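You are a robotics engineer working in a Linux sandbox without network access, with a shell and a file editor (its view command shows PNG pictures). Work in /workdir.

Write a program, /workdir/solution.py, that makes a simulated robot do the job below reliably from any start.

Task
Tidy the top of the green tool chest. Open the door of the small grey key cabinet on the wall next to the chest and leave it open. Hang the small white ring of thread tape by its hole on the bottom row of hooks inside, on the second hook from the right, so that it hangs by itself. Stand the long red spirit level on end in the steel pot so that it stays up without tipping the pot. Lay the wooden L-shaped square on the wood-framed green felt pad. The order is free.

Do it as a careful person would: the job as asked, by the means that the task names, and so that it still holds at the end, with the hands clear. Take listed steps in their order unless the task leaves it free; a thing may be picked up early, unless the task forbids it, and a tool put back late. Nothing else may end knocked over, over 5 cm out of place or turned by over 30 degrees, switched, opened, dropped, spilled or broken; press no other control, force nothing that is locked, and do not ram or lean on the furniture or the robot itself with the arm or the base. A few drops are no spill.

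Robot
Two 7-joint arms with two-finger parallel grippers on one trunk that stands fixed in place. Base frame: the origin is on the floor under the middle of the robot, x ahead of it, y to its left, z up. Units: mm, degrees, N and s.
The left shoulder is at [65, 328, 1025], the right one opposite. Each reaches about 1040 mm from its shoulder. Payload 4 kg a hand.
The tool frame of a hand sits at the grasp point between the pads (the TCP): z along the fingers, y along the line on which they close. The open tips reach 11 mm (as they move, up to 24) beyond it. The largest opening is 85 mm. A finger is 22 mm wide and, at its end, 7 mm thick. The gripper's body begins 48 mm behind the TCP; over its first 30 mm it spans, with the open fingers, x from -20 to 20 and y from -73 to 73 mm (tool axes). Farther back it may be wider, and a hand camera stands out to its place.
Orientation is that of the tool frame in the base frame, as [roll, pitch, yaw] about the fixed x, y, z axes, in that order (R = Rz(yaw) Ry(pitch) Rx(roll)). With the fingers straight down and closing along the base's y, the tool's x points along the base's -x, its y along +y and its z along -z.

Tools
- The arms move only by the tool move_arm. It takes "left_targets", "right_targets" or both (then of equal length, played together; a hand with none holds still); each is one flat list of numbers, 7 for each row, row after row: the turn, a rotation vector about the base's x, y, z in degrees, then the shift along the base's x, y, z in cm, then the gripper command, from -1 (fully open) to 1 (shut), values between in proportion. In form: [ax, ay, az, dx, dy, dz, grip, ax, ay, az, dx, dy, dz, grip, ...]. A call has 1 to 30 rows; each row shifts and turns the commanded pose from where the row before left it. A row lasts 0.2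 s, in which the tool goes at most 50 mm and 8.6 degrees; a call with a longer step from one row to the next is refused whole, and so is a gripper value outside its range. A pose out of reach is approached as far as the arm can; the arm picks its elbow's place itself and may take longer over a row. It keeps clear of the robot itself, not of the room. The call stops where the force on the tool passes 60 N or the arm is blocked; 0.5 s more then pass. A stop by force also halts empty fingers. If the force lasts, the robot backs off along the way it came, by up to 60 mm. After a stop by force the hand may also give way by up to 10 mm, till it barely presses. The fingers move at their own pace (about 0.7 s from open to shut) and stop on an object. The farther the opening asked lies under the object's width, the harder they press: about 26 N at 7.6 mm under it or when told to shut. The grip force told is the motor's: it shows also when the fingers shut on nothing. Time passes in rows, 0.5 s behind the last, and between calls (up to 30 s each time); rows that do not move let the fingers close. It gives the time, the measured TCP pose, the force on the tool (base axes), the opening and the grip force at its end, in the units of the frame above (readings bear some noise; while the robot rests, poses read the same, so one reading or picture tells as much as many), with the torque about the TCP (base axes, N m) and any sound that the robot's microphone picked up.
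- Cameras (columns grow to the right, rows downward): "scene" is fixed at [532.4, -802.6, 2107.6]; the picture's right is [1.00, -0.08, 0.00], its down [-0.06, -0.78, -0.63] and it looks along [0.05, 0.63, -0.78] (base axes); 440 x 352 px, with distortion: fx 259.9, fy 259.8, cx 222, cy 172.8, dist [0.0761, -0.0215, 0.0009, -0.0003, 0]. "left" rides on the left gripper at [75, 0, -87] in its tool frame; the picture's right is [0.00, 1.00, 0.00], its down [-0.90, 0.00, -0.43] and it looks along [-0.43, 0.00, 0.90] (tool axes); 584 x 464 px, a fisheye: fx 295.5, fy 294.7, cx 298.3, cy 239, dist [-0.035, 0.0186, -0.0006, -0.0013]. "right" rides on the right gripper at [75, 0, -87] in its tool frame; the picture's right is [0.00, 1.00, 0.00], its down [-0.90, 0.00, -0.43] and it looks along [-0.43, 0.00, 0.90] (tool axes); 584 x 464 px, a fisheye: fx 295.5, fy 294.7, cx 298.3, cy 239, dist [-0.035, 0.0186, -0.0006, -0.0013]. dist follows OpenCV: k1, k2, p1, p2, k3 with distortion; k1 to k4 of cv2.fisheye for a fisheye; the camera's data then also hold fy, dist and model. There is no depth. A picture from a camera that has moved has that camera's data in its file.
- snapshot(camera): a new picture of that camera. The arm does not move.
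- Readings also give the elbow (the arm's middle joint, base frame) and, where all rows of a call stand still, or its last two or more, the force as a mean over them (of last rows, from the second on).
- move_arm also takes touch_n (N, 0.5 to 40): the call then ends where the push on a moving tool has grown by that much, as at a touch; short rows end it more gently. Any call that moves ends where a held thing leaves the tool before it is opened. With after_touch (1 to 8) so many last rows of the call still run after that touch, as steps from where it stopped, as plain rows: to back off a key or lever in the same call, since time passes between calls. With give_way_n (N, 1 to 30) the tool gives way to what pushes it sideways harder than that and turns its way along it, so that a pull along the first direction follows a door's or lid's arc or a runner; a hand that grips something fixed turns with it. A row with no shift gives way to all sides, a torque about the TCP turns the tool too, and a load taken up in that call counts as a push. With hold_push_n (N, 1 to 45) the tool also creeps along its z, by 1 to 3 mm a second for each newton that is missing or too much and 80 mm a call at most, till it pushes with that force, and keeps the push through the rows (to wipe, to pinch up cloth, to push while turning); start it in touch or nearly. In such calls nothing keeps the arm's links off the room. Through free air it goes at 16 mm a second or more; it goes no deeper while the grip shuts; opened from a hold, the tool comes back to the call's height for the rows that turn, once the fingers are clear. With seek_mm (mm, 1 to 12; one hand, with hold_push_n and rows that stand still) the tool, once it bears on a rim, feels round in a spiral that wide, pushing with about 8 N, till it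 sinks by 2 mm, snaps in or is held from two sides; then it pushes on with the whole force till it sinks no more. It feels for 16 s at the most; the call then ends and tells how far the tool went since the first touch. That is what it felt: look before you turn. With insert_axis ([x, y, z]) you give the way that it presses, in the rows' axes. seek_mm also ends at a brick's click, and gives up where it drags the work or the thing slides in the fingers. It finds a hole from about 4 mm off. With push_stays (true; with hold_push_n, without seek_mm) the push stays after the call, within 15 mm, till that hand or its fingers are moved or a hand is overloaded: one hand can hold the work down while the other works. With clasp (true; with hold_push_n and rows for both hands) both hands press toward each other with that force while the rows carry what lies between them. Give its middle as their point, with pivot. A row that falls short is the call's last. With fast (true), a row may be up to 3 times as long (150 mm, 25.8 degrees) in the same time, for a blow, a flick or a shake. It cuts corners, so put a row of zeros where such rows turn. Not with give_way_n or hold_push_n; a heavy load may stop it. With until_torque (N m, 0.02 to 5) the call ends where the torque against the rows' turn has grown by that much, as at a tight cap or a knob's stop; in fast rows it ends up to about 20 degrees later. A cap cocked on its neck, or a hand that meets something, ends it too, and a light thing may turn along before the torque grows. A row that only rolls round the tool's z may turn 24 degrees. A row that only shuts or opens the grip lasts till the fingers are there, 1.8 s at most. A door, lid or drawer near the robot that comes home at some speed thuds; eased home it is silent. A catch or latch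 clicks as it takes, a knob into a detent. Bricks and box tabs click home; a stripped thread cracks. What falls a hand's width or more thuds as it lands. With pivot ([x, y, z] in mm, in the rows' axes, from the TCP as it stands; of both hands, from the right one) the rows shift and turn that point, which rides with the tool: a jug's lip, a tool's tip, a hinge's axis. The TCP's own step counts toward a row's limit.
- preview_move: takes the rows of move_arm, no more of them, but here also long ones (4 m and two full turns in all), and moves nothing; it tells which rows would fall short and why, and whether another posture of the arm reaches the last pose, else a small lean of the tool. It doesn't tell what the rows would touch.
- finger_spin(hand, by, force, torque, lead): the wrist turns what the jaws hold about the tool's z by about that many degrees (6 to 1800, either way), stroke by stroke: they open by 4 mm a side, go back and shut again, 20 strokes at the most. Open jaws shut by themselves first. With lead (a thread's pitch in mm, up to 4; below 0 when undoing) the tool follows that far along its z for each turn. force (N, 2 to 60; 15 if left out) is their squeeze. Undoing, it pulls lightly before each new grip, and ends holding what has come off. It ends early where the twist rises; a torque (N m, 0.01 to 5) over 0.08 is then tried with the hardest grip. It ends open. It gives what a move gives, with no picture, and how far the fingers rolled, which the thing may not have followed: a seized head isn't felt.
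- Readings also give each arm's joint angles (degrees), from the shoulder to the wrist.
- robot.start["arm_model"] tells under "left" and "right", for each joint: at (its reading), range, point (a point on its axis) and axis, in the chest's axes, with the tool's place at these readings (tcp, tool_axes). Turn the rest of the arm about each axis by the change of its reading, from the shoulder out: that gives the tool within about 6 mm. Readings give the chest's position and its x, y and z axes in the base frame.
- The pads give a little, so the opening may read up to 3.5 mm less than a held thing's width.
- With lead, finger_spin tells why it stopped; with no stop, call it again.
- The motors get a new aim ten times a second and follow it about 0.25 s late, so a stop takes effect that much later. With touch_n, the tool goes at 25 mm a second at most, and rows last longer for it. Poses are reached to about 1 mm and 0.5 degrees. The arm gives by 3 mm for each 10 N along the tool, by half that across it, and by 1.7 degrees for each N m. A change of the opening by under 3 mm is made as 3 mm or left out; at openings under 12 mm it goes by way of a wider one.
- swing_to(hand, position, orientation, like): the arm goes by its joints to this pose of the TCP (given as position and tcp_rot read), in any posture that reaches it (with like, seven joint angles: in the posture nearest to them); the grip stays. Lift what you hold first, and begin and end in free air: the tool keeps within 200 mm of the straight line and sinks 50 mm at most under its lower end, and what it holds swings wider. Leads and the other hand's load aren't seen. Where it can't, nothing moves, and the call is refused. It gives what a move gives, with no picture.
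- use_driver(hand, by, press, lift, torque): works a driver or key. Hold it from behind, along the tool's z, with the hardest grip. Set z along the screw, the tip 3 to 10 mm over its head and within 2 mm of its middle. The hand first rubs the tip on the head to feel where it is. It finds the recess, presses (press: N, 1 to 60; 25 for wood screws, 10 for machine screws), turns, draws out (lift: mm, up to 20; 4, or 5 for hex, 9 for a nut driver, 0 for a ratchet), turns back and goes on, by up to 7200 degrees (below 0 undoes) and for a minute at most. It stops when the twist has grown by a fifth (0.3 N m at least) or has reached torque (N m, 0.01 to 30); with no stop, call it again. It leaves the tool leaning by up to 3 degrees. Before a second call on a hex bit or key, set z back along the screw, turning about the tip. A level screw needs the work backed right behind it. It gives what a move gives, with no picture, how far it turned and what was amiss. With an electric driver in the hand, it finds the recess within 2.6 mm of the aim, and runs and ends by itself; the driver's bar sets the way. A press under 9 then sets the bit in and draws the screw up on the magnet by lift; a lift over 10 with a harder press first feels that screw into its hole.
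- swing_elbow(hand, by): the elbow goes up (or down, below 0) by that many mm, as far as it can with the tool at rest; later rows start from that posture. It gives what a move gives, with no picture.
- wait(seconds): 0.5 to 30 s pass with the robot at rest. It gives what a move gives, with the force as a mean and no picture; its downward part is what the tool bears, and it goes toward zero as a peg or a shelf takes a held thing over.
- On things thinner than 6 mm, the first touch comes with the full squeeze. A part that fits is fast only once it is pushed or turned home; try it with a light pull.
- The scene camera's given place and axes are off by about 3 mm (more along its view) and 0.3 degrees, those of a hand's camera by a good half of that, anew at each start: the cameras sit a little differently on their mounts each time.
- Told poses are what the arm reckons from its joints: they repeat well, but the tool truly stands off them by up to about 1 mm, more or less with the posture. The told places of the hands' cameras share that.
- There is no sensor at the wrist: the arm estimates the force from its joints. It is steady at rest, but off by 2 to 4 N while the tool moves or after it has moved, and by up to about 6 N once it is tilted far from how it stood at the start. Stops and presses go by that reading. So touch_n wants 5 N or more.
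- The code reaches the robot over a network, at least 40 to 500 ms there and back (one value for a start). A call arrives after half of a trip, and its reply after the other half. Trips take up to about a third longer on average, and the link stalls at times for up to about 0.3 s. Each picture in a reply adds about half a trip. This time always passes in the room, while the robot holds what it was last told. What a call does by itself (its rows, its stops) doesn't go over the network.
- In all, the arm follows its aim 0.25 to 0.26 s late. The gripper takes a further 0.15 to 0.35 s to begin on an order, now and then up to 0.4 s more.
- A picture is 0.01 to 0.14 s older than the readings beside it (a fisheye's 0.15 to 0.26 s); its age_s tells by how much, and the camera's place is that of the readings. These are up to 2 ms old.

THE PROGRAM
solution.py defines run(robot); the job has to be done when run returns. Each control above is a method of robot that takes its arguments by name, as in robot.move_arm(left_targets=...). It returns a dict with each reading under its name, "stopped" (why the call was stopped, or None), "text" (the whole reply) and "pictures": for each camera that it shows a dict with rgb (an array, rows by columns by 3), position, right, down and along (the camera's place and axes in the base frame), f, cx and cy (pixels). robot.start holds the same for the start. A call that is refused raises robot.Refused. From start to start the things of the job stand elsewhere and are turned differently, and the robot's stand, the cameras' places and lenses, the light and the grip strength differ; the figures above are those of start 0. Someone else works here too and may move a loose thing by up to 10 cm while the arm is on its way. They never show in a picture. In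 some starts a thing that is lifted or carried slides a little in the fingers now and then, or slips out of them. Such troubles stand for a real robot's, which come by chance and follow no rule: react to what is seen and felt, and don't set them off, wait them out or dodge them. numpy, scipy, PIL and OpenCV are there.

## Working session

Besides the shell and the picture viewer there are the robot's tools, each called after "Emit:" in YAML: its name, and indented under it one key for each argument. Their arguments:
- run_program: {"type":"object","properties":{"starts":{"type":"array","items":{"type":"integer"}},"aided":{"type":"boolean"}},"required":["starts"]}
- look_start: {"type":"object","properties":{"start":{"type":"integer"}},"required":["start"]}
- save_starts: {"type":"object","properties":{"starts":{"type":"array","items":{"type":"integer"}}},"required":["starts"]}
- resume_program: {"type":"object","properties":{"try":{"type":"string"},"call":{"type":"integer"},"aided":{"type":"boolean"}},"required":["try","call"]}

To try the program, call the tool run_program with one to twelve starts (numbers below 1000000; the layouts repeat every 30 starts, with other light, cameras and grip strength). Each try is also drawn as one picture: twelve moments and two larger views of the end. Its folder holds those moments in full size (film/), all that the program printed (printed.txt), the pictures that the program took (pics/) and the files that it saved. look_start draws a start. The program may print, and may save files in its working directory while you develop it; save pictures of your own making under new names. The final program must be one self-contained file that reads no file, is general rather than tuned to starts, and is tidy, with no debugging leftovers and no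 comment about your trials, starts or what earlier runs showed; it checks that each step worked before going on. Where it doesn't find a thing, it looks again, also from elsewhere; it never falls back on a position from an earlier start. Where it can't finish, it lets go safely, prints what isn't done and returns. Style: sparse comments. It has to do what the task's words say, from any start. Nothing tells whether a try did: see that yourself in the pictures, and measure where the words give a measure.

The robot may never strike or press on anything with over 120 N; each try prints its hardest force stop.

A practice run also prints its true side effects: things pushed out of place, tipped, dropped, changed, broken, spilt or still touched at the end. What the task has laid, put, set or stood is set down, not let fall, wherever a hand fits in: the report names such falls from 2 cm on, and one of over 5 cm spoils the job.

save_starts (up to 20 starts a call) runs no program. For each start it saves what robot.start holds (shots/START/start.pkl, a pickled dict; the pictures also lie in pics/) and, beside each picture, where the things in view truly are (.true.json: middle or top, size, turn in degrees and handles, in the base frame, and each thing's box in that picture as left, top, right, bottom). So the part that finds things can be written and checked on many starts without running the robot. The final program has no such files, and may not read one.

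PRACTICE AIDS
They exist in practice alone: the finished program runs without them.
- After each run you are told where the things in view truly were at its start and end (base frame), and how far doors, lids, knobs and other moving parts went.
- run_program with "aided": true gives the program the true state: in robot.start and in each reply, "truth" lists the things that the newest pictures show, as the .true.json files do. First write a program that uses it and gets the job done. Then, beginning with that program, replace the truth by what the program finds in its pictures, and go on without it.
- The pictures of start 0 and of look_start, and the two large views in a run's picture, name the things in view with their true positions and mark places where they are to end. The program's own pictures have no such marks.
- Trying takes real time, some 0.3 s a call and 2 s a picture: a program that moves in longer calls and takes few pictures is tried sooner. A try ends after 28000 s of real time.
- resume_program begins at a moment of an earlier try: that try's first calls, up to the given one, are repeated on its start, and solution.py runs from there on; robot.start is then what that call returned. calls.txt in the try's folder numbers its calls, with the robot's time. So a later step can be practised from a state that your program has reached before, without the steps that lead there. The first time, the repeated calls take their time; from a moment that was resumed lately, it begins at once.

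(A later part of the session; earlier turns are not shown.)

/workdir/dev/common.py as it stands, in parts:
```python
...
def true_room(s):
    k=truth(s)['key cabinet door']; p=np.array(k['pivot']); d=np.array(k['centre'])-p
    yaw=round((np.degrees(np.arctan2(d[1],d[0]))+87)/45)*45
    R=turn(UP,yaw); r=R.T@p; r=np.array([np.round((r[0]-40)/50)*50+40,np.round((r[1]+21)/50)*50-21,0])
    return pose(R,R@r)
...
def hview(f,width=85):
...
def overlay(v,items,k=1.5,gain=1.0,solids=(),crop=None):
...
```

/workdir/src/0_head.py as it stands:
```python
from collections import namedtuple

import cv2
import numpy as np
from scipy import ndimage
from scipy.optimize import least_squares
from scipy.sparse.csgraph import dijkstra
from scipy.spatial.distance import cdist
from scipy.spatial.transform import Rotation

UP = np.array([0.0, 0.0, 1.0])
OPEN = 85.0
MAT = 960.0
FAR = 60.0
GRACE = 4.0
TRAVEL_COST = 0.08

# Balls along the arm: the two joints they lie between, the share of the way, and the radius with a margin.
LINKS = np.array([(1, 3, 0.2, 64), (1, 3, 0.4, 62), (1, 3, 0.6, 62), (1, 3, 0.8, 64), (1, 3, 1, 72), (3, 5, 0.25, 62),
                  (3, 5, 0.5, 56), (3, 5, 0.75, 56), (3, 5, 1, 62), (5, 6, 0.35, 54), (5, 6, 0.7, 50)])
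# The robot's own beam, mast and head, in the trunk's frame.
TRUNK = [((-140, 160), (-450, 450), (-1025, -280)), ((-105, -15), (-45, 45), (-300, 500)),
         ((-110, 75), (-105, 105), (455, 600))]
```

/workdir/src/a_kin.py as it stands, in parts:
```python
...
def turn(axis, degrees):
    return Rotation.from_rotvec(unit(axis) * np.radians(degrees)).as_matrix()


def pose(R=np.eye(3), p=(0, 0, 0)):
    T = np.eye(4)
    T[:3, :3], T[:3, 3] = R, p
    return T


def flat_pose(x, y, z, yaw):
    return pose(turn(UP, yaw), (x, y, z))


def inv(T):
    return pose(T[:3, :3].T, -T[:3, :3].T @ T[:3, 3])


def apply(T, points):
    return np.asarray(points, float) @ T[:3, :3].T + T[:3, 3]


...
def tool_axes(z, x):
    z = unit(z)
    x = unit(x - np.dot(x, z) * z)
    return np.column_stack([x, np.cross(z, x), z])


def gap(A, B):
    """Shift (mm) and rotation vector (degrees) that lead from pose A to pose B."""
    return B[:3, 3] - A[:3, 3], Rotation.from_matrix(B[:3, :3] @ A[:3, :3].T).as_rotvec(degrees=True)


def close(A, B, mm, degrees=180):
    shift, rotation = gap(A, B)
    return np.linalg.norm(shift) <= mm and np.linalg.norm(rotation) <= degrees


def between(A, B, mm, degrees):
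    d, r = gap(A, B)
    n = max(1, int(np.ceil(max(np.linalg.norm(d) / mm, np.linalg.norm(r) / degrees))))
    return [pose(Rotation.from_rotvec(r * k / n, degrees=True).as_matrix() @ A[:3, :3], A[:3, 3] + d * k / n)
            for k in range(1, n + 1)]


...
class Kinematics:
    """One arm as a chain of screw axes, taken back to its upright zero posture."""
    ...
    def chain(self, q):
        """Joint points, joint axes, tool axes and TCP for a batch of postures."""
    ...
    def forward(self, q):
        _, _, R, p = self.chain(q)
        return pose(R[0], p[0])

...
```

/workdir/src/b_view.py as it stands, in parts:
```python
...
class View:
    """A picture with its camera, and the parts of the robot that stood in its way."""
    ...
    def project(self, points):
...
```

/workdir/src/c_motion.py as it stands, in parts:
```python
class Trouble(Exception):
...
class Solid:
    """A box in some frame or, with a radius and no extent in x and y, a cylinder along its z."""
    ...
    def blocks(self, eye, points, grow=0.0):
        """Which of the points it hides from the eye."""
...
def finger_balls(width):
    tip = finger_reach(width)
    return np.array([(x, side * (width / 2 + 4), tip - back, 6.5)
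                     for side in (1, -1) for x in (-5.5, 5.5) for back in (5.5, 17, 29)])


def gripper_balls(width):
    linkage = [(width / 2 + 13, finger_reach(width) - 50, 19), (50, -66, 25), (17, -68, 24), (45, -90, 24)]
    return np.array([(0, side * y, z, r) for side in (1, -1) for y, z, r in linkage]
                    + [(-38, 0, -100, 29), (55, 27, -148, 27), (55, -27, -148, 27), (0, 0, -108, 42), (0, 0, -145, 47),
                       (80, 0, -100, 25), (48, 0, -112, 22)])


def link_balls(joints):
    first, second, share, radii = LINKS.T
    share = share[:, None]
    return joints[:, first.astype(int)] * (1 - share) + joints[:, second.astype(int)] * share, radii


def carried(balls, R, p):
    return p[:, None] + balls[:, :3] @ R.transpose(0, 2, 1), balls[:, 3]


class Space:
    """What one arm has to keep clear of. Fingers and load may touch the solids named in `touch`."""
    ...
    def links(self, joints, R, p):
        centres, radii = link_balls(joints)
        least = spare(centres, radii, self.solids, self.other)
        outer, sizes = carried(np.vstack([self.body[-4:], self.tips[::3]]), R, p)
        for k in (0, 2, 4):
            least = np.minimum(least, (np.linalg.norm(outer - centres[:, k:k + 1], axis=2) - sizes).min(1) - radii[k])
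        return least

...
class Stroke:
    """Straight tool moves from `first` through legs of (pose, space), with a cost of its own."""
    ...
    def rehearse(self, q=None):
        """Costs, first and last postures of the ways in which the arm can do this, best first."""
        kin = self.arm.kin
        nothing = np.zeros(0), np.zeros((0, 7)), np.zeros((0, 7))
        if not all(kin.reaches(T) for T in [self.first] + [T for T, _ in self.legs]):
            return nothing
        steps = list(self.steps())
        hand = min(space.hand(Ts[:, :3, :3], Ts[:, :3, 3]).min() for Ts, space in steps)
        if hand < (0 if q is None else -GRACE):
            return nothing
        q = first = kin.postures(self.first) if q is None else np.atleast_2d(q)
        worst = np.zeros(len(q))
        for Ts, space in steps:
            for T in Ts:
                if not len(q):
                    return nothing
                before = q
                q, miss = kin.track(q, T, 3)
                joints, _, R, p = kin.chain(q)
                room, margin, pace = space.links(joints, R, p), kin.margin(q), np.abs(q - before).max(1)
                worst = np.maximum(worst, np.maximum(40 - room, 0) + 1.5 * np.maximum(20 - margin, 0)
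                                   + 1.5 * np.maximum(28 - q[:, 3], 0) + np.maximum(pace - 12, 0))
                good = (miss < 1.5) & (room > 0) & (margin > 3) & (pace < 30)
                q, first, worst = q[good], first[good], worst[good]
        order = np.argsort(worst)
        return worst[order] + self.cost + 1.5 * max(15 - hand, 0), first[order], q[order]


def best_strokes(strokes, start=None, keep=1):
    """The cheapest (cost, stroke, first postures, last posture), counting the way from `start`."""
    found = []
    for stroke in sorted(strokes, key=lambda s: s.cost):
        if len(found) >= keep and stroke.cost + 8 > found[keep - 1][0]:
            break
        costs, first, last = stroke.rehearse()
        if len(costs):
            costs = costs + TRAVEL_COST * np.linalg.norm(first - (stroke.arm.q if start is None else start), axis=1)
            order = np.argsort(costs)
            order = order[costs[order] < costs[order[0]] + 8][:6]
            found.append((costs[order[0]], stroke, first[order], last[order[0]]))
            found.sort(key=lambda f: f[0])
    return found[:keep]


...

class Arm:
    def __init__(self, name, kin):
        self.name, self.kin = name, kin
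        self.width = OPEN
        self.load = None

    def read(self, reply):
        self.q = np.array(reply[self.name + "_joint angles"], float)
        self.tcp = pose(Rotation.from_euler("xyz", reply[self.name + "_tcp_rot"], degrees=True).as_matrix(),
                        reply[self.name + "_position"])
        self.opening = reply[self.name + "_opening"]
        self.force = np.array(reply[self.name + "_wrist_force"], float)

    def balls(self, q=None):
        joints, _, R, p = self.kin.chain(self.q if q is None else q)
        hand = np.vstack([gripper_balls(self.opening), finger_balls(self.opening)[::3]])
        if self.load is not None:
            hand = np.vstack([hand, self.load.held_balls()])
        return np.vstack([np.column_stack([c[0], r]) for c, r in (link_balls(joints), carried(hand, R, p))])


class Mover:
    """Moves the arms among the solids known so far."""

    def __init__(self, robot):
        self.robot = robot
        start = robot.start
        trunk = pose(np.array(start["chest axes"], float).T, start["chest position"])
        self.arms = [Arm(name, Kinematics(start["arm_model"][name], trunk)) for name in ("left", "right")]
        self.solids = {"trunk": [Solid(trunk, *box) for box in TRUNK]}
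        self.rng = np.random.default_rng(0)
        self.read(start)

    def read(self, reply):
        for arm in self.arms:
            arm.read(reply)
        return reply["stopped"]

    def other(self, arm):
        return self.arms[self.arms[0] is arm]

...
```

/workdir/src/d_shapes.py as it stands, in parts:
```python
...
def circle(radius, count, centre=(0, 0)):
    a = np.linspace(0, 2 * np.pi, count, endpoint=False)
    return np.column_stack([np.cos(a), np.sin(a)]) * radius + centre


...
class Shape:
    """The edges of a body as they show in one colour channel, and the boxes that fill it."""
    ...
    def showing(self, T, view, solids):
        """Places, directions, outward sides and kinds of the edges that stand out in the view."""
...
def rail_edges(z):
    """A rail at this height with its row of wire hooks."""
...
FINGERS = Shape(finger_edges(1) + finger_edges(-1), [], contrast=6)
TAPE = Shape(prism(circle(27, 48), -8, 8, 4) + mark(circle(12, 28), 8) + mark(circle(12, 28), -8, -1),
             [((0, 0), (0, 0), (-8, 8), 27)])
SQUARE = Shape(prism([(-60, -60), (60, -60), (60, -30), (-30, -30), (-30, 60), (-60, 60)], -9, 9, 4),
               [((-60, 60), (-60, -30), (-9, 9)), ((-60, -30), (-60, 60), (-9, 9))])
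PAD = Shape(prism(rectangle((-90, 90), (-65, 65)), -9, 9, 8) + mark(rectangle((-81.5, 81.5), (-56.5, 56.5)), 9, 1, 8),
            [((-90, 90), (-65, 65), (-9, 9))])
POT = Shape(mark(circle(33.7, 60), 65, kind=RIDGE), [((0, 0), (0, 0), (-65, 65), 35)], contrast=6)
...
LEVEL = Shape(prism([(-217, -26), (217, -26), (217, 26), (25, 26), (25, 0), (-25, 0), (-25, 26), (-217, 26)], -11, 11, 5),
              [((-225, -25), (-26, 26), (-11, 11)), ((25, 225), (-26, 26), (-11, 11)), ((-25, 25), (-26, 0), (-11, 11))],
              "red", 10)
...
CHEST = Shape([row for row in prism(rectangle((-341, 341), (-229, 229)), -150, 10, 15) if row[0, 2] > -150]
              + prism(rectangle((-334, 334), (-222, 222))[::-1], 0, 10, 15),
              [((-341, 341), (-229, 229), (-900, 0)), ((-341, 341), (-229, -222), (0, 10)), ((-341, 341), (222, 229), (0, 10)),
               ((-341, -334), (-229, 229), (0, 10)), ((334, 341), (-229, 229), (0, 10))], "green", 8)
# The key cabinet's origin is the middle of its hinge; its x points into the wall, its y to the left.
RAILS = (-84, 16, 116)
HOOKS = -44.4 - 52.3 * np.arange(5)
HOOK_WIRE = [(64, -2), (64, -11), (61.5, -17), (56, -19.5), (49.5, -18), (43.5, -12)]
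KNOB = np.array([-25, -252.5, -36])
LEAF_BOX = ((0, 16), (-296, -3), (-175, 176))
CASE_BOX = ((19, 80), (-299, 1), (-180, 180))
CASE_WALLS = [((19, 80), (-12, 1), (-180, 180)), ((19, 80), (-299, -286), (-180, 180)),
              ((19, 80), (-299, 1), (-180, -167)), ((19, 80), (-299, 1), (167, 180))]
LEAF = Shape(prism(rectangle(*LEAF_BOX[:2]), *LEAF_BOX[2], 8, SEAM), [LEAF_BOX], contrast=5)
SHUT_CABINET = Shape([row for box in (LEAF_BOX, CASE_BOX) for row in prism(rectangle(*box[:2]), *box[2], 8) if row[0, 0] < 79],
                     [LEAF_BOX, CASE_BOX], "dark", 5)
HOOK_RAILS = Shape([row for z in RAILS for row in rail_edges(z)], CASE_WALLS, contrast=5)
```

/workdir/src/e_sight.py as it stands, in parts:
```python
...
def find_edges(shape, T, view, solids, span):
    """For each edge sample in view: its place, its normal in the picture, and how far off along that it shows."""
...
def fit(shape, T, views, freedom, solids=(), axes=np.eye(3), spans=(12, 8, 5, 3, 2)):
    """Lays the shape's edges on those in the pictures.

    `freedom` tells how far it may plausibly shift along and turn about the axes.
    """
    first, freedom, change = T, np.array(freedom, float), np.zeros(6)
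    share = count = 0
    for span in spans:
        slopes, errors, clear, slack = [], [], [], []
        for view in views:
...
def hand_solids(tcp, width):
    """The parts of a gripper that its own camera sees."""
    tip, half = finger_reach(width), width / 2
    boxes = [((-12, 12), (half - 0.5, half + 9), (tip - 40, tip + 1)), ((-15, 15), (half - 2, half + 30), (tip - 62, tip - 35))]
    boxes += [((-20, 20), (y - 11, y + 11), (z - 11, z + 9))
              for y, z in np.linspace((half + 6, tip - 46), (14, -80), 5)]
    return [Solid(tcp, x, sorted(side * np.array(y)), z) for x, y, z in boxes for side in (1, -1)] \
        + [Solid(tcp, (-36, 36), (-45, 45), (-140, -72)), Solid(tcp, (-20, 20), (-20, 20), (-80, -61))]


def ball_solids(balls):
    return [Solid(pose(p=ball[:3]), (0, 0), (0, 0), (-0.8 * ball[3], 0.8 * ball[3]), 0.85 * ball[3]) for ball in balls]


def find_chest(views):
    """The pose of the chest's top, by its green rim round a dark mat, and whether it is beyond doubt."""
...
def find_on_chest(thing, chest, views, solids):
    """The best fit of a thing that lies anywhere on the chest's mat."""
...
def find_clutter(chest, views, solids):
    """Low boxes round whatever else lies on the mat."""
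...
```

View /workdir/pics/a.png

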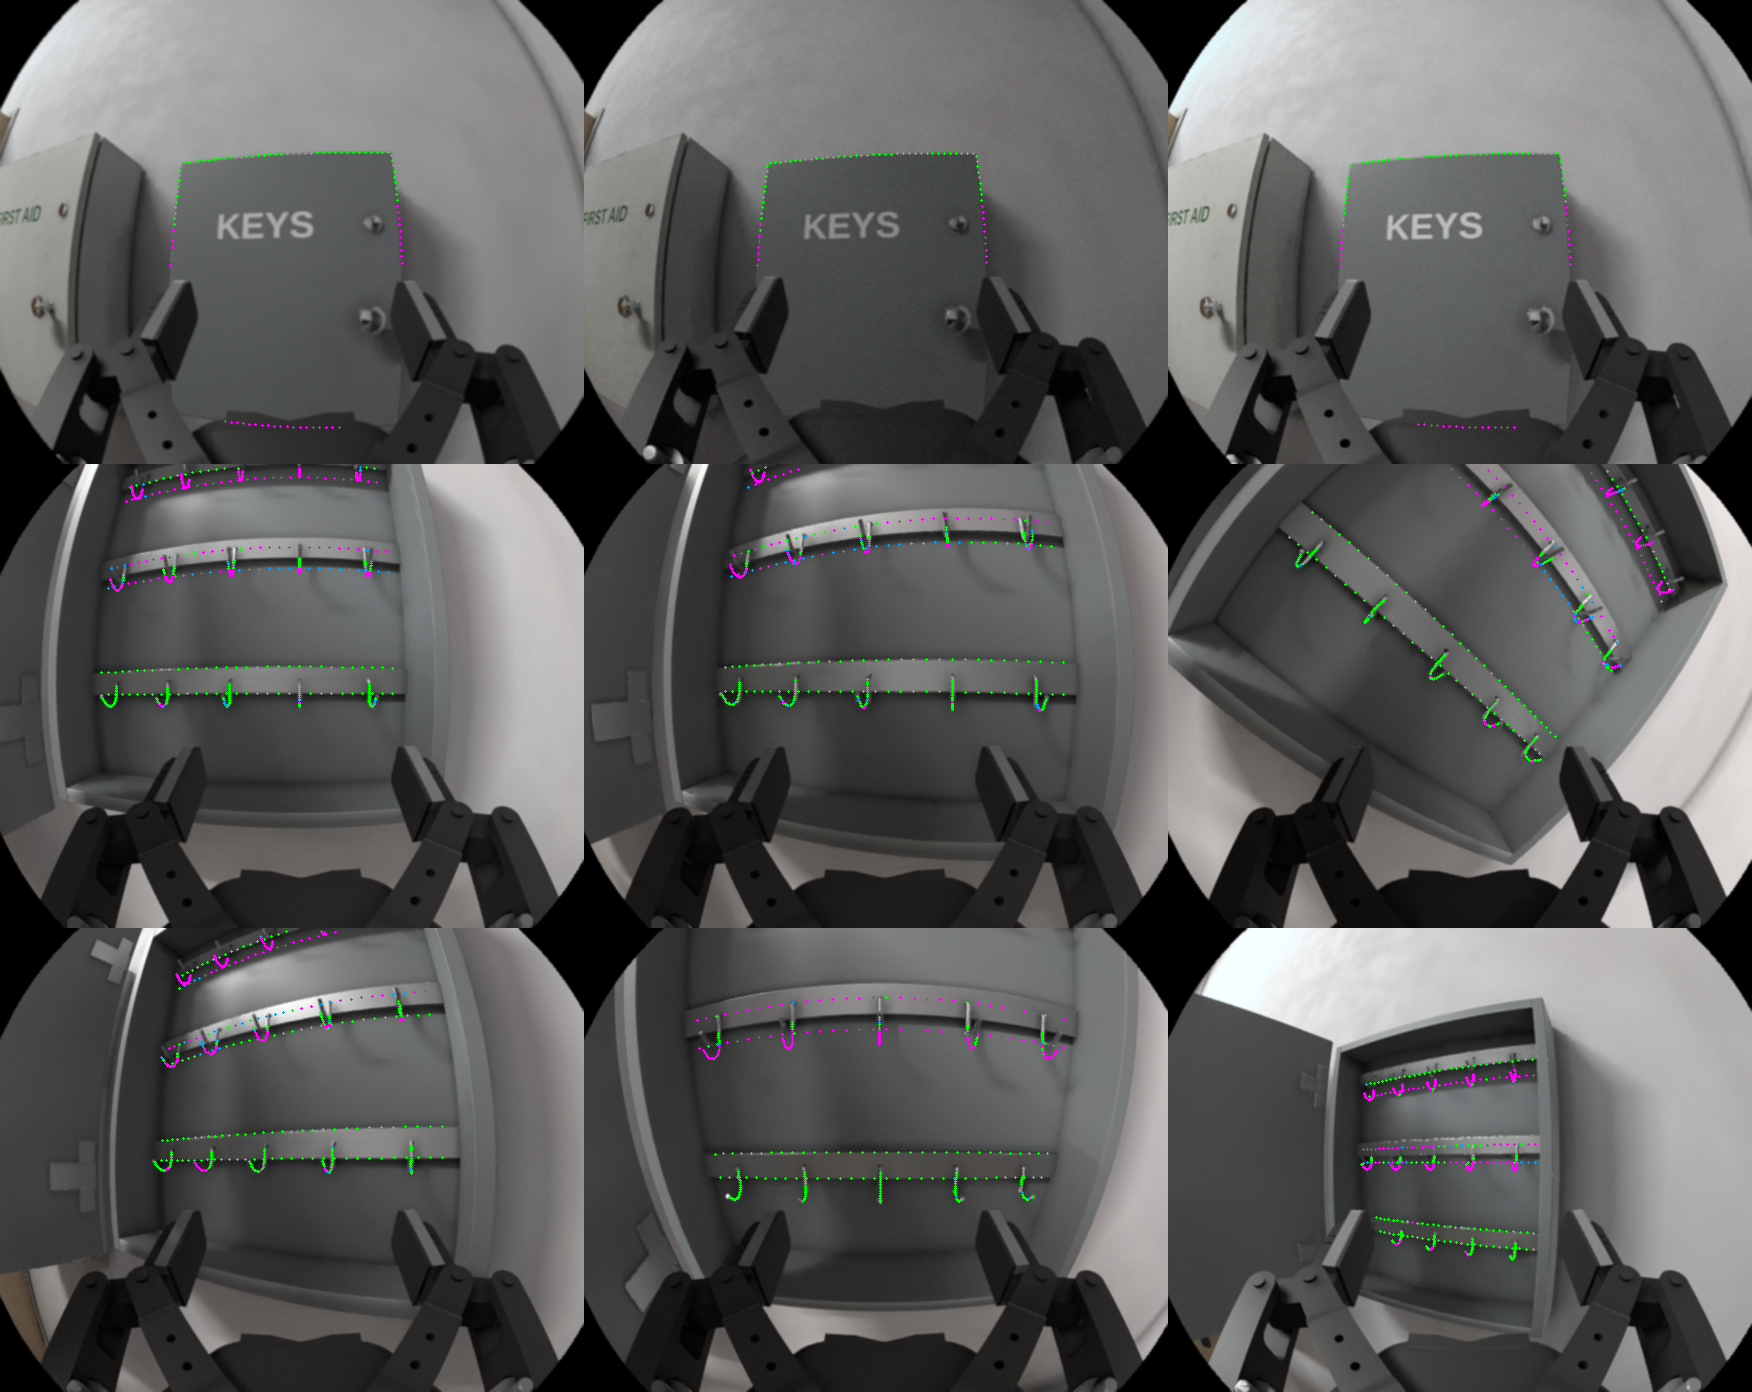

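```bash
cd /workdir && cat > dev/t18.py <<'E'
exec(open('/workdir/dev/common.py').read())
V=[(hview(f),true_room(s)@pose(p=(0,0,1480))) for s,f in [(0,'005_start0/pics/018_right'),(0,'005_start0/pics/022_right'),(0,'011_start0/pics/013_right'),(0,'011_start0/pics/017_right')]+[(s,sorted(glob.glob(f'/workdir/runs/013_start{s}/pics/*.png'))[6]) for s in (1,4,7,14,19,27)]]
LEAF.contrast=3
for v,C in V:
    P,nn,f,ok=find_edges(LEAF,C,v,(),6); L=apply(inv(C),P); out=[]
    for ax,val,d in ((1,-3,C[:3,1]),(1,-296,C[:3,1]),(2,-175,UP),(2,176,UP)):
        k=((v.project(P+.1*d)-v.project(P))*nn).sum(1)*10; m=ok&(abs(L[:,ax]-val)<.1)&(L[:,0]<.1)
        out.append((val+np.median((f/k)[m])).round(1).item() if m.sum()>5 else None)
    print(apply(inv(C),v.eye),out)
C=true_room(0)@pose(p=(0,0,1480))
V=[hview(f'012_start0/pics/{n:03d}_right') for n in (75,80,85,90,96,101,107,114)]
for z0 in (-83,23,130):
    r=fit(Shape(rail_edges(z0),CASE_WALLS,contrast=5),C,V,(6,6,6,0,0,0),axes=C[:3,:3],spans=(7,5,3,2,1.5,1)); print(z0,apply(inv(C),r.pose[:3,3]),r.share)
v=V[5]; import itertools
for b in ([20,0,-61],[20,0,-65],[30,0,-72],[25,0,-61],[20,0,-55],[20,20,-55],[18,18,-52]): print(b,v.project(apply(v.tcp,b)))
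E
python dev/t18.py
```

```text
[-384.1 -199.5    2. ] [0.9, -294.6, -174.8, 179.4]
[-234.1 -300.2    2.6] [0.5, -295.9, -174.9, 179.4]
[-233.6 -300.4    2.3] [0.7, -295.6, -174.9, 179.3]
[-216.5 -297.6  -34.9] [None, -295.5, -173.7, 180.7]
[-347.8 -201.9   -8.5] [-0.7, -294.7, None, 179.4]
[-350.4 -199.6   -8.2] [1.4, -293.8, -177.5, 179.5]
[-352.1 -200.9  -10.5] [-2.3, -296.3, None, 178.7]
[-355.7 -198.5  -13.1] [0.2, -294.6, None, 179.7]
[-349.8 -200.    -8.9] [-0.3, -294.7, None, 178.6]
[-350.7 -199.7   -9.8] [-0.6, -295.5, None, 179.5]
-83 [-0.4  0.2  0.1] 0.815024805102764
23 [-0.3  0.4  4. ] 0.8225454545454546
130 [0.7 1.3 8.1] 0.7580872011251758
[20, 0, -61] [299.5 432. ]
[20, 0, -65] [299.5 448.4]
[30, 0, -72] [299.8 462.5]
[25, 0, -61] [299.5 421.3]
[20, 0, -55] [299.4 409. ]
[20, 20, -55] [389.  403.6]
[18, 18, -52] [376.5 398.8]
```

```bash
cd /workdir && python - <<'E'
s=open('src/d_shapes.py').read()
s=s.replace("RAILS = (-84, 16, 116)","RAILS = (-83, 27, 138)").replace("LEAF_BOX = ((0, 16), (-296, -3), (-175, 176))","LEAF_BOX = ((0, 16), (-295.5, 0), (-176, 179.3))").replace("(-299, 1), (-180, 180))\nCASE_W","(-298, 2), (-178, 181))\nCASE_W")
open('src/d_shapes.py','w').write(s)
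s=open('src/e_sight.py').read()
s=s.replace("(-20, 20), (-20, 20), (-80, -61))","(-20, 20), (-22, 22), (-80, -54))")
open('src/e_sight.py','w').write(s)
E
python dev/t17.py | grep err
tail -22 runs/013_start19/calls.txt | cut -c1-260; tail -5 runs/013_start19/printed.txt | cut -c1-300
```

```text
0 [-384.1 -199.5    2. ] err [-2.9 -1.3 -1.3] 0.02 0.58 76
0 [-234.1 -300.2    2.6] err [-0.9 -2.8 -0.9] 0.27 0.44 80
0 [-233.6 -300.4    2.3] err [-1.2 -2.2 -1.1] 0.23 0.47 86
0 [-216.5 -297.6  -34.9] err [-1.2 -7.4  0.2] 0.56 0.47 58
1 [-347.8 -201.9   -8.5] err [ 0.7 -1.3  0.4] 0.18 0.77 58
4 [-350.4 -199.6   -8.2] err [-0.2 -0.2 -0.1] 0.28 0.76 58
7 [-352.1 -200.9  -10.5] err [ 0.9 -3.  -0.2] 0.25 0.77 58
14 [-355.7 -198.5  -13.1] err [ 0.1 -0.8  0.3] 0.24 0.77 58
19 [-349.8 -200.    -8.9] err [ 0.2 -0.7 -0.4] -0.01 0.79 59
27 [-350.7 -199.7   -9.8] err [-0.4 -1.7 -0.1] 0.14 0.77 58
75 [-154.  -199.5  -87.5] err [0.1 0.4 0.1] 0.22 0.85 362
76 [-153.9 -199.4  -87.5] err [0.1 0.6 0.1] 0.19 0.86 367
80 [-114.3 -200.8  -87.9] err [-0.   0.1  0.3] 0.27 0.86 319
85 [-113.5  -87.7  -88.4] err [ 0.7 -0.  -0.5] 0.32 0.78 340
90 [-83.3 -98.  -98.6] err [ 0.7 -0.3  0.1] 0.19 0.78 300
96 [-124.2 -261.2  -97.9] err [0.1 0.2 0.2] 0.19 0.8 370
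101 [-113.3 -150.1    2.6] err [-0.   0.5 -0.2] 0.1 0.9 330
107 [-254.1 -331.5    1.5] err [1.6 1.8 0.9] 0.36 0.81 420
114 [-304.2  -99.3 -149.4] err [0.7 1.4 0.7] 0.08 0.79 412
2 5.7 s swing_to
3 8.5 s swing_to
4 9.7 s wait
5 10.0 s snapshot
6 12.1 s swing_to
7 13.4 s wait
8 13.7 s snapshot
9 16.2 s swing_to
10 18.4 s swing_to
11 19.7 s wait
12 20.0 s snapshot
13 23.7 s swing_to
14 26.9 s swing_to
15 28.2 s wait
16 28.5 s snapshot
17 32.7 s swing_to
18 35.8 s swing_to
19 38.7 s swing_to
20 40.9 s swing_to
21 42.7 s swing_to
22 44.2 s swing_to
23 45.4 s move_arm
    return self.move(arm, T)
           ~~~~~~~~~^^^^^^^^
  File "solution.py", line 480, in move
    raise Trouble(f"the {arm.name} arm did not get where it was sent ({stopped})")
<run_path>.Trouble: the right arm did not get where it was sent (None)
```

```bash
cd /workdir && python - <<'E'
s=open('src/c_motion.py').read()
i=s.index('class Arm:')
s=s[:i]+'''class Arm:
    def __init__(self, name, kin):
        self.name, self.kin = name, kin
        self.width = OPEN
        self.load = None
        self.settled = False
        self.lens_error = np.zeros(3)

    def read(self, reply):
        self.q = np.array(reply[self.name + "_joint angles"], float)
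        self.tcp = pose(Rotation.from_euler("xyz", reply[self.name + "_tcp_rot"], degrees=True).as_matrix(),
                        reply[self.name + "_position"])
        self.opening = reply[self.name + "_opening"]
        if self.load:
            self.load.pose = self.tcp @ self.load.grip

    def balls(self, q=None, loaded=True):
        joints, _, R, p = self.kin.chain(self.q if q is None else q)
        hand = np.vstack([gripper_balls(self.opening), finger_balls(self.opening)[::3]])
        if loaded and self.load:
            hand = np.vstack([hand, self.load.balls_at(self.load.grip)])
        return np.vstack([np.column_stack([c[0], r]) for c, r in (link_balls(joints), carried(hand, R, p))])


class Mover:
    """Moves the arms among the solids known so far. An arm that isn't `settled` makes way for the other."""

    def __init__(self, robot):
        self.robot = robot
        start = robot.start
        trunk = pose(np.array(start["chest axes"], float).T, start["chest position"])
        self.arms = [Arm(name, Kinematics(start["arm_model"][name], trunk)) for name in ("left", "right")]
        self.solids = {"trunk": [Solid(trunk, *box) for box in TRUNK]}
        self.work_zones = []
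        self.rng = np.random.default_rng(0)
        self.read(start)

    def read(self, reply):
        for arm in self.arms:
            arm.read(reply)
        return reply["stopped"]

    def other(self, arm):
        return self.arms[self.arms[0] is arm]

    def space(self, arm, width, load=None, touch=(), **changed):
        other = self.other(arm)
        solids = {**self.solids, **changed,
                  "other shoulder": [Solid(pose(p=other.kin.shoulder), (0, 0), (0, 0), (-300, 60), 65)]}
        return Space(arm.kin, solids, other.balls() if other.settled or other.load else None, width, load, touch)

    def present_space(self, arm, **changed):
        return self.space(arm, arm.opening, arm.load.balls_at(arm.load.grip) if arm.load else None, **changed)

    def rows(self, arm, rows, **options):
        command = float(np.clip(1 - 2 * arm.width / OPEN, -1, 1))
        flat = [float(v) for shift, rotation in rows for v in (*rotation, *(np.asarray(shift) / 10), command)]
        return self.read(self.robot.move_arm(**{arm.name + "_targets": flat}, **options))

    def grip(self, arm, width):
        if arm.width != width:
            arm.width = width
            self.rows(arm, [(np.zeros(3), np.zeros(3))] * 3)

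    def follow(self, arm, *targets, mm=25, degrees=5, **options):
        """Straight moves through the targets; tells why the arm stopped early, if it did."""
        poses = [arm.tcp]
        for T in targets:
            poses += between(poses[-1], T, mm, degrees)
        rows = [gap(a, b) for a, b in zip(poses, poses[1:])]
        for k in range(0, len(rows), 30):
            stopped = self.rows(arm, rows[k:k + 30], **options)
            if stopped:
                return stopped
        return None

    def move(self, arm, *targets, **options):
        stopped = self.follow(arm, *targets, **options)
        if stopped or not close(arm.tcp, targets[-1], 8):
            raise Trouble(f"the {arm.name} arm did not get where it was sent ({stopped or 'short'})")

    def swing(self, arm, q, depth=0):
        """A move by the joints, in halves where the robot refuses it whole."""
        T = arm.kin.forward(q)
        try:
            stopped = self.read(self.robot.swing_to(
                hand=arm.name, position=T[:3, 3].tolist(), like=q.tolist(),
                orientation=Rotation.from_matrix(T[:3, :3]).as_euler("xyz", degrees=True).tolist()))
        except self.robot.Refused:
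            return depth < 2 and self.swing(arm, (arm.q + q) / 2, depth + 1) and self.swing(arm, q, depth + 1)
        if stopped:
            raise Trouble(f"the {arm.name} arm was stopped on its way ({stopped})")
        return True

    def drive(self, arm, goals):
        """Brings the arm to one of the postures, by a new route whenever it strays or is refused."""
        shunned = np.zeros((0, 7))
        for _ in range(6):
            space = self.present_space(arm)
            space.other = self.other(arm).balls()
            path = route(space, arm.q, goals, shunned, self.rng)
            if path is None:
                break
            for q in path:
                if not self.swing(arm, q):
                    shunned = np.vstack([shunned, (arm.q + 2 * q) / 3])
                    break
                if q is path[-1]:
                    return
                if np.abs(arm.q - q).max() > 12:
                    break
        raise Trouble(f"the {arm.name} arm found no way")

    def park(self, arm, keep_off=()):
        """Takes an arm out of the work zones and off the given postures of the other arm."""
        other = self.other(arm)
        balls = np.vstack([other.balls(q) for q in (other.q, *keep_off)])
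        for zones in (self.work_zones, []):
            space = self.present_space(arm, zones=zones)
            space.other = balls
            if space(arm.q)[0] > 25:
                break
            side = np.sign(arm.kin.shoulder[1])
            rests = [pose(turn(UP, yaw) @ turn([0, 1, 0], 180), (x, side * y, z))
                     for x, y in ((330, 400), (250, 520), (120, 600), (-50, 620)) for z in (980, 1150)
                     for yaw in range(0, 360, 60)]
            found = best_strokes([Stroke(arm, T, [(T, space)]) for T in rests])
            if found:
                self.drive(arm, found.firsts)
                break
        arm.settled = True

    def travel(self, plan):
        arm = plan.stroke.arm
        other = self.other(arm)
        if not (other.settled or other.load):
            self.park(other, (plan.firsts[0], plan.last))
        arm.settled = False
        self.drive(arm, plan.firsts)
        return arm
'''
i=s.index('def best_strokes'); j=s.index('class Arm:')
s=s[:i]+'''Plan = namedtuple("Plan", "cost stroke firsts last")


def best_strokes(strokes, start=None, weight=TRAVEL_COST):
    """The cheapest Plan, counting the way from `start` or from where the arm is; None if no stroke can be made."""
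    best = None
    for stroke in sorted(strokes, key=lambda s: s.cost):
        if best and stroke.cost + 8 > best.cost:
            break
        costs, first, last = stroke.rehearse()
        costs = costs + weight * np.linalg.norm(first - (stroke.arm.q if start is None else start), axis=1)
        order = np.argsort(costs)
        if len(order) and (not best or costs[order[0]] < best.cost):
            order = order[costs[order] < costs[order[0]] + 8][:6]
            best = Plan(costs[order[0]], stroke, first[order], last[order[0]])
    return best


def route(space, start, goals, shunned, rng):
    """Postures that lead from start to one of the goals, by a lazily checked road map."""
    kin = space.kin
    ends = np.vstack([start, goals])
    tight = space(ends) - 1

    def free(q, margin):
        away = np.abs(q[:, None] - ends).max(2)
        shun = np.abs(q[:, None] - shunned).max(2).min(1, initial=np.inf) < np.minimum(20, away.min(1))
        return (space(q) > np.minimum(margin, (tight + 0.6 * away).min(1))) & ~shun

    for count, spread, margin in ((0, 0, 35), (250, 22, 30), (400, 35, 20), (700, 50, 10)):
        share = rng.uniform(-0.4, 1.4, (count, 1)).clip(0, 1)
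        q = start + share * (goals[rng.integers(len(goals), size=count)] - start)
        q = q + rng.normal(size=(count, 7)) * rng.uniform(0.3, 1.5, (count, 1)) * spread
        q = np.clip(q, kin.low + [8, 8, 8, 15, 8, 8, 8], kin.high - 8)
        q = np.vstack([ends, q[free(q, margin + 10)]]) if count else ends
        tcp = kin.chain(q)[3]
        weights = cdist(q, q) + 0.15 * cdist(tcp, tcp) + 15
        checked = set()
        for _ in range(count + len(goals)):
            lengths, before = dijkstra(weights, indices=0, return_predecessors=True)
            path = [1 + int(np.argmin(lengths[1:len(ends)]))]
            if lengths[path[0]] > 1e5:
                break
            while path[0]:
                path.insert(0, before[path[0]])
            for a, b in zip(path, path[1:]):
                if (a, b) not in checked:
                    checked.add((a, b))
                    if not free(np.linspace(q[a], q[b], int(np.abs(q[a] - q[b]).sum() / 5) + 2), margin).all():
                        weights[a, b] = weights[b, a] = 1e6
                        break
            else:
                return [piece for a, b in zip(q[path], q[path[1:]])
                        for piece in np.linspace(a, b, int(np.abs(a - b).max() / 55) + 2)[1:]]
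    return None


'''+s[j:]
s=s.replace("np.vstack([self.body[-4:], self.tips[::3]])","np.vstack([self.body[-7:], self.tips[::3]])")
s=s.replace('''        return worst[order] + self.cost + 1.5 * max(15 - hand, 0), first[order], q[order]
''','''        return worst[order] + self.cost + 1.5 * max(15 - hand, 0), first[order], q[order]

    def check(self):
        """The poses of the stroke, provided that the arm can make it from where it stands."""
        lead_in = Stroke(self.arm, self.arm.tcp, [(self.first, self.legs[0][1])] + self.legs)
        if not len(lead_in.rehearse(self.arm.q)[0]):
            raise Trouble(f"the {self.arm.name} arm has no room for its next move")
        return [self.first] + [T for T, _ in self.legs]
''')
s=s.replace("good = (miss < 1.5) & (room > 0) & (margin > 3) & (pace < 30)","good = (miss < 1.5) & (room > -grace) & (margin > 5 - grace) & (pace < 30)")
s=s.replace("        if hand < (0 if q is None else -GRACE):","        grace = 0 if q is None else GRACE\n        if hand < -grace:")
open('src/c_motion.py','w').write(s)
E
cat > src/f_scene.py <<'E'


class Thing:
    """A loose thing: how it looks, where it is, and how it sits in the hand while it is held."""

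    def __init__(self, name, shape, likeness, yaws, least, balls=(), rests=(np.eye(3),)):
        self.name, self.shape, self.likeness, self.yaws, self.least = name, shape, likeness, yaws, least
        self.balls, self.rests = np.array(balls, float), rests
        self.pose = self.grip = None
        self.placed = False

    def balls_at(self, T):
        return np.column_stack([apply(T, self.balls[:, :3]), self.balls[:, 3]])

    def accepts(self, found):
        return found.share > 0.66 and found.count >= self.least


def loose_things():
    legs = [(a, -45, 0, 17) for a in np.linspace(-48, 48, 7)] + [(-45, a, 0, 17) for a in np.linspace(-30, 48, 6)]
    return [Thing("level", LEVEL, red, np.arange(0, 180, 2), 45,
                  [(x, y, 0, 15) for x in np.linspace(-213, 213, 19) for y in (-14, 14)],
                  [turn([1, 0, 0], a) for a in (90, 0, 180, 270)]),
            Thing("pot", POT, steel_line, [0], 28),
            Thing("pad", PAD, wood, np.arange(0, 180, 4), 55),
            Thing("square", SQUARE, wood, np.arange(0, 360, 5), 60, legs),
            Thing("tape", TAPE, white, [0], 35, [(x, y, 0, 10) for x, y in circle(18.5, 10)])]


class Scene(Mover):
    """Keeps track of the chest, the key cabinet and the loose things by looking at them."""

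    def __init__(self, robot):
        super().__init__(robot)
        self.things = loose_things()
        self.level, self.pot, self.pad, self.square, self.tape = self.things
        self.chest = self.cabinet = self.door = None
        for arm in self.arms:
            view = View(robot.start["pictures"][arm.name])
            found = fit(FINGERS, arm.tcp, [view], (5, 5, 5, 0, 0, 0), axes=arm.tcp[:3, :3], spans=(7, 5, 3, 2, 1, 1))
            if found.share > 0.5:
                arm.lens_error = apply(inv(arm.tcp), found.pose[:3, 3])

    def view(self, picture, arm=None):
        view = View(picture, self.solids["trunk"])
        for each in self.arms:
            balls = each.balls(loaded=False)
            view.blockers += ball_solids(balls[:len(LINKS) - 2] if each is arm else balls)
        if arm:
            view.blockers += hand_solids(arm.tcp, arm.opening)
            view.eye -= arm.tcp[:3, :3] @ arm.lens_error
        return view

    def picture(self, arm):
        self.read(self.robot.wait(seconds=0.5))
        return self.view(self.robot.snapshot(camera=arm.name)["pictures"][arm.name], arm)

    def hiding(self, *but):
        """The solids of the things, which may hide others."""
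        return [solid for thing in self.things if thing.pose is not None and thing not in but
                for solid in thing.shape.solids(thing.pose)]

    def put(self, thing, T):
        thing.pose = T
        self.solids[thing.name] = [] if T is None or thing.grip is not None else thing.shape.solids(T)

    def set_chest(self, T):
        self.chest = T
        self.solids["chest"] = CHEST.solids(T) + [Solid(T, *box) for box in CHEST_HANDLES]
        self.solids["room"] = [Solid(T, *box) for box in SURROUNDINGS]
        self.set_cabinet(T @ pose(p=CABINET_FROM_CHEST))

    def set_cabinet(self, T):
        self.cabinet = T
        hooks = [Solid(T, (41, 69), (y - 2, y + 2), (z - 21, z + 2)) for z in RAILS for y in HOOKS]
        self.solids["hook"] = [hooks.pop(TARGET_HOOK)]
        self.solids["case"] = hooks + [Solid(T, *box) for box in CASE_WALLS + [((68, 80), (-298, 0), (-178, 180))]]
        self.work_zones = [Solid(T, (-360, 80), (-450, 110), (-280, 300)),
                           Solid(self.chest, (-400, 470), (-240, 380), (-100, 700))]
        self.set_door(self.door)

    def leaf_pose(self, angle):
        return self.cabinet @ flat_pose(0, 0, 0, -angle)

    def door_solids(self, angle):
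        T = self.leaf_pose(angle)
        return {"leaf": LEAF.solids(T) + [Solid(T, *LOCK_BOX)], "knob": [Solid(T, *KNOB_BOX)]}

    def set_door(self, angle):
        self.door = angle
        self.solids.update(self.door_solids(angle or 0))
        self.solids["door doubt"] = [Solid(self.cabinet, (-70, 80), (-330, 30), (-210, 210))] if angle is None else []

    def plan_look(self, target, eyes, arms=None, above=14, rolls=(0, 35, -35, 75, -75), wanted=None):
        """A plan to bring a free hand's camera to one of the (place, cost) with a clear view of the target."""
        wanted = np.atleast_2d(target if wanted is None else wanted)
        strokes = []
        for arm in arms or [arm for arm in self.arms if not arm.load]:
            space = self.present_space(arm)
            walls = self.solids["leaf"] + self.solids["room"]
            if space.other is not None:
                walls = walls + ball_solids(self.other(arm).balls(loaded=False))
            for eye, cost in eyes:
                if any(solid.blocks(eye, wanted, 10).any() for solid in walls):
                    continue
                for roll in rolls:
                    R = tool_axes(target - eye, UP) @ turn(UP, roll) @ turn([0, 1, 0], CAMERA_PITCH - above)
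                    T = pose(R, eye - R @ CAMERA)
                    strokes.append(Stroke(arm, T, [(T, space)], cost + abs(roll) / 5 + 15 * arm.settled))
        return best_strokes(strokes)

    def look(self, target, eyes, **options):
        """The view from one of the eyes, or None if no hand gets there."""
        plan = self.plan_look(target, eyes, **options)
        return plan and self.picture(self.travel(plan))

    def chest_views(self):
        """One view after another of the chest's top, from its middle, from either end and from closer by."""
        for x, y, reach in ((0, 0, 500), (200, 60, 380), (-190, 60, 380), (170, -90, 330), (-170, -90, 330), (0, 110, 330)):
            eyes = [(apply(self.chest, (x + dx, y + dy, reach + dz)), (abs(dx) + dy - 130) / 12 + abs(dz) / 8)
                    for dx in (0, -90, 90) for dy in (130, 220, 320) for dz in (0, -70)]
            view = self.look(apply(self.chest, (x, y, 0)), eyes, above=17)
            if view:
                yield view

    def survey(self):
        pictures = self.robot.start["pictures"]
        views = [self.view(pictures["scene"])] + [self.view(pictures[arm.name], arm) for arm in self.arms]
        chest, sure = find_chest(views)
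        for arm in sorted(self.arms, key=lambda a: np.linalg.norm(a.tcp[:3, 3] - chest[:3, 3])):
            if not sure:
                self.move(arm, pose(turn([0, 1, 0], -35) @ arm.tcp[:3, :3], arm.tcp[:3, 3] + [0, 0, 130]))
                views.append(self.picture(arm))
                chest, sure = find_chest(views)
        if not sure:
            raise Trouble("the tool chest was not found")
        self.set_chest(chest)
        self.solids["clutter"] = [Solid(chest, (-345, 345), (-235, 235), (0, 140))]
        views = []
        for view in self.chest_views():
            views.append(view)
            self.set_chest(fit(CHEST, self.chest, views, (15, 15, 0, 0, 0, 2), self.hiding(), spans=(25, 15, 8, 5, 3)).pose)
            for thing in self.things:
                self.search(thing, views)
            if all(thing.pose is not None for thing in self.things):
                break
        self.solids["clutter"] = find_clutter(self.chest, views, self.hiding())

    def search(self, thing, views):
        if thing.pose is None:
            found = find_on_chest(thing, self.chest, views, self.hiding())
            if thing.accepts(found):
                self.put(thing, found.pose)
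        return thing.pose is not None

    def update(self, view):
        """Follows the things that lie on the mat; gives those that the view shows for sure."""
        shown = []
        for thing in self.things:
            if thing.placed or thing.grip is not None:
                continue
            if thing.pose is not None:
                others = self.hiding(thing)
                found = fit(thing.shape, thing.pose, [view], (10, 10, 0.5, 0, 0, 5 * (len(thing.yaws) > 1)), others)
                if thing.accepts(found):
                    self.put(thing, found.pose)
                    shown.append(thing)
                if found.share > 0.5 or len(thing.shape.showing(thing.pose, view, others)[0]) < thing.least:
                    continue
                thing.pose = None
            if self.search(thing, [view]):
                shown.append(thing)
        return shown

    def locate(self, *things):
        """Looks for those of the things whose place isn't known."""
        views = []
        spots = self.chest_views()
        while missing := [thing for thing in things if thing.pose is None]:
            views.append(next(spots, None))
            if views[-1] is None:
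                raise Trouble(f"the {missing[0].name} was not found")
            self.update(views[-1])
            for thing in missing:
                self.search(thing, views)

    def cabinet_views(self):
        """One view after another of the key cabinet's front."""
        for y, z in ((-170, 20), (-260, -60), (-90, 90)):
            eyes = [(apply(self.cabinet, (x, y + dy, z + dz)), abs(x + 370) / 10 + abs(dy) / 8 + abs(dz) / 10)
                    for x in (-370, -440, -310) for dy in (0, -70, 70) for dz in (0, -80)]
            view = self.look(apply(self.cabinet, (0, -150, 0)), eyes, above=15)
            if view:
                yield view

    def find_cabinet(self):
        views = []
        for view in self.cabinet_views():
            views.append(view)
            found = max((fit(SHUT_CABINET, self.cabinet @ pose(p=(0, y, z)), views, (12, 20, 20, 0, 0, 0.4),
                             axes=self.cabinet[:3, :3], spans=(25, 15, 8, 5, 3, 2))
                         for y in range(-120, 121, 40) for z in (-40, 0, 40)), key=lambda f: f.merit)
            if found.share > 0.5 and found.count > 60:
                self.door = 0
                return self.set_cabinet(found.pose)
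        raise Trouble("the key cabinet was not found")

    def measure_door(self, view):
        """The door's angle as the view shows it, or None."""
        fits = []
        for angle in range(0, 110, 3):
            _, _, offsets, strong = find_edges(LEAF, self.leaf_pose(angle), view, self.solids["room"], 8)
            fits.append((strong * np.exp(-(offsets / 4) ** 2)).sum() ** 2 / (len(strong) + 1))
        T = self.leaf_pose(3 * int(np.argmax(fits)))
        found = fit(LEAF, T, [view], (1, 1, 1, 0, 0, 5), spans=(10, 6, 4, 3))
        if found.share > 0.55 and found.count > 35:
            return -gap(self.cabinet, found.pose)[1][2]
        return None

    def measure_hooks(self, view):
        found = fit(HOOK_RAILS, self.cabinet, [view], (4, 4, 3, 0, 0, 0.3), self.hiding() + self.solids["leaf"],
                    self.cabinet[:3, :3], (7, 5, 3, 2, 1.5, 1))
        good = found.share > 0.55 and found.count > 60
        if good:
            self.set_cabinet(found.pose)
        return good
E
python - <<'E'
s=open('/workdir/src/d_shapes.py').read()
s=s.replace("KNOB = np.array([-25, -252.5, -36])\n","""TARGET_HOOK = 3
KNOB = np.array([-25, -252.5, -36])
KNOB_BOX = ((-34, 0), (-272, -233), (-55, -17))
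LOCK_BOX = ((-14, 0), (-265, -240), (68, 96))
""")
s+='''# What stands round the chest, in its frame: three walls, the floor with its bins, lockers, the first aid cabinet.
SURROUNDINGS = [((471, 900), (-700, 2500), (-960, 2000)), ((-3000, 900), (-700, -241), (-960, 2000)),
                ((-3000, 900), (1340, 1800), (-960, 2000)), ((-3000, 900), (-700, 2500), (-1400, -320)),
                ((-2500, -497), (-300, 250), (-960, 850)), ((327, 471), (697, 1064), (278, 762)),
                ((286, 340), (718, 775), (420, 630))]
CHEST_HANDLES = [((-341, 341), (0, 262), (-900, -15)), ((-402, 0), (-200, 200), (-200, -15))]
CABINET_FROM_CHEST = (391, 559, 520)
'''
open('/workdir/src/d_shapes.py','w').write(s)
s=open('/workdir/src/0_head.py').read()
s=s.replace("TRAVEL_COST = 0.08\n","TRAVEL_COST = 0.08\nCAMERA = np.array([75.0, 0.0, -87.0])\nCAMERA_PITCH = 25.5\n")
open('/workdir/src/0_head.py','w').write(s)
E
cat dev/build.sh
```

```text
#!/bin/bash
# build.sh [extra files]: src + extras -> solution.py
cd /workdir; cat src/*.py "$@" > solution.py; python3 -c "import solution" && wc -l solution.py
```

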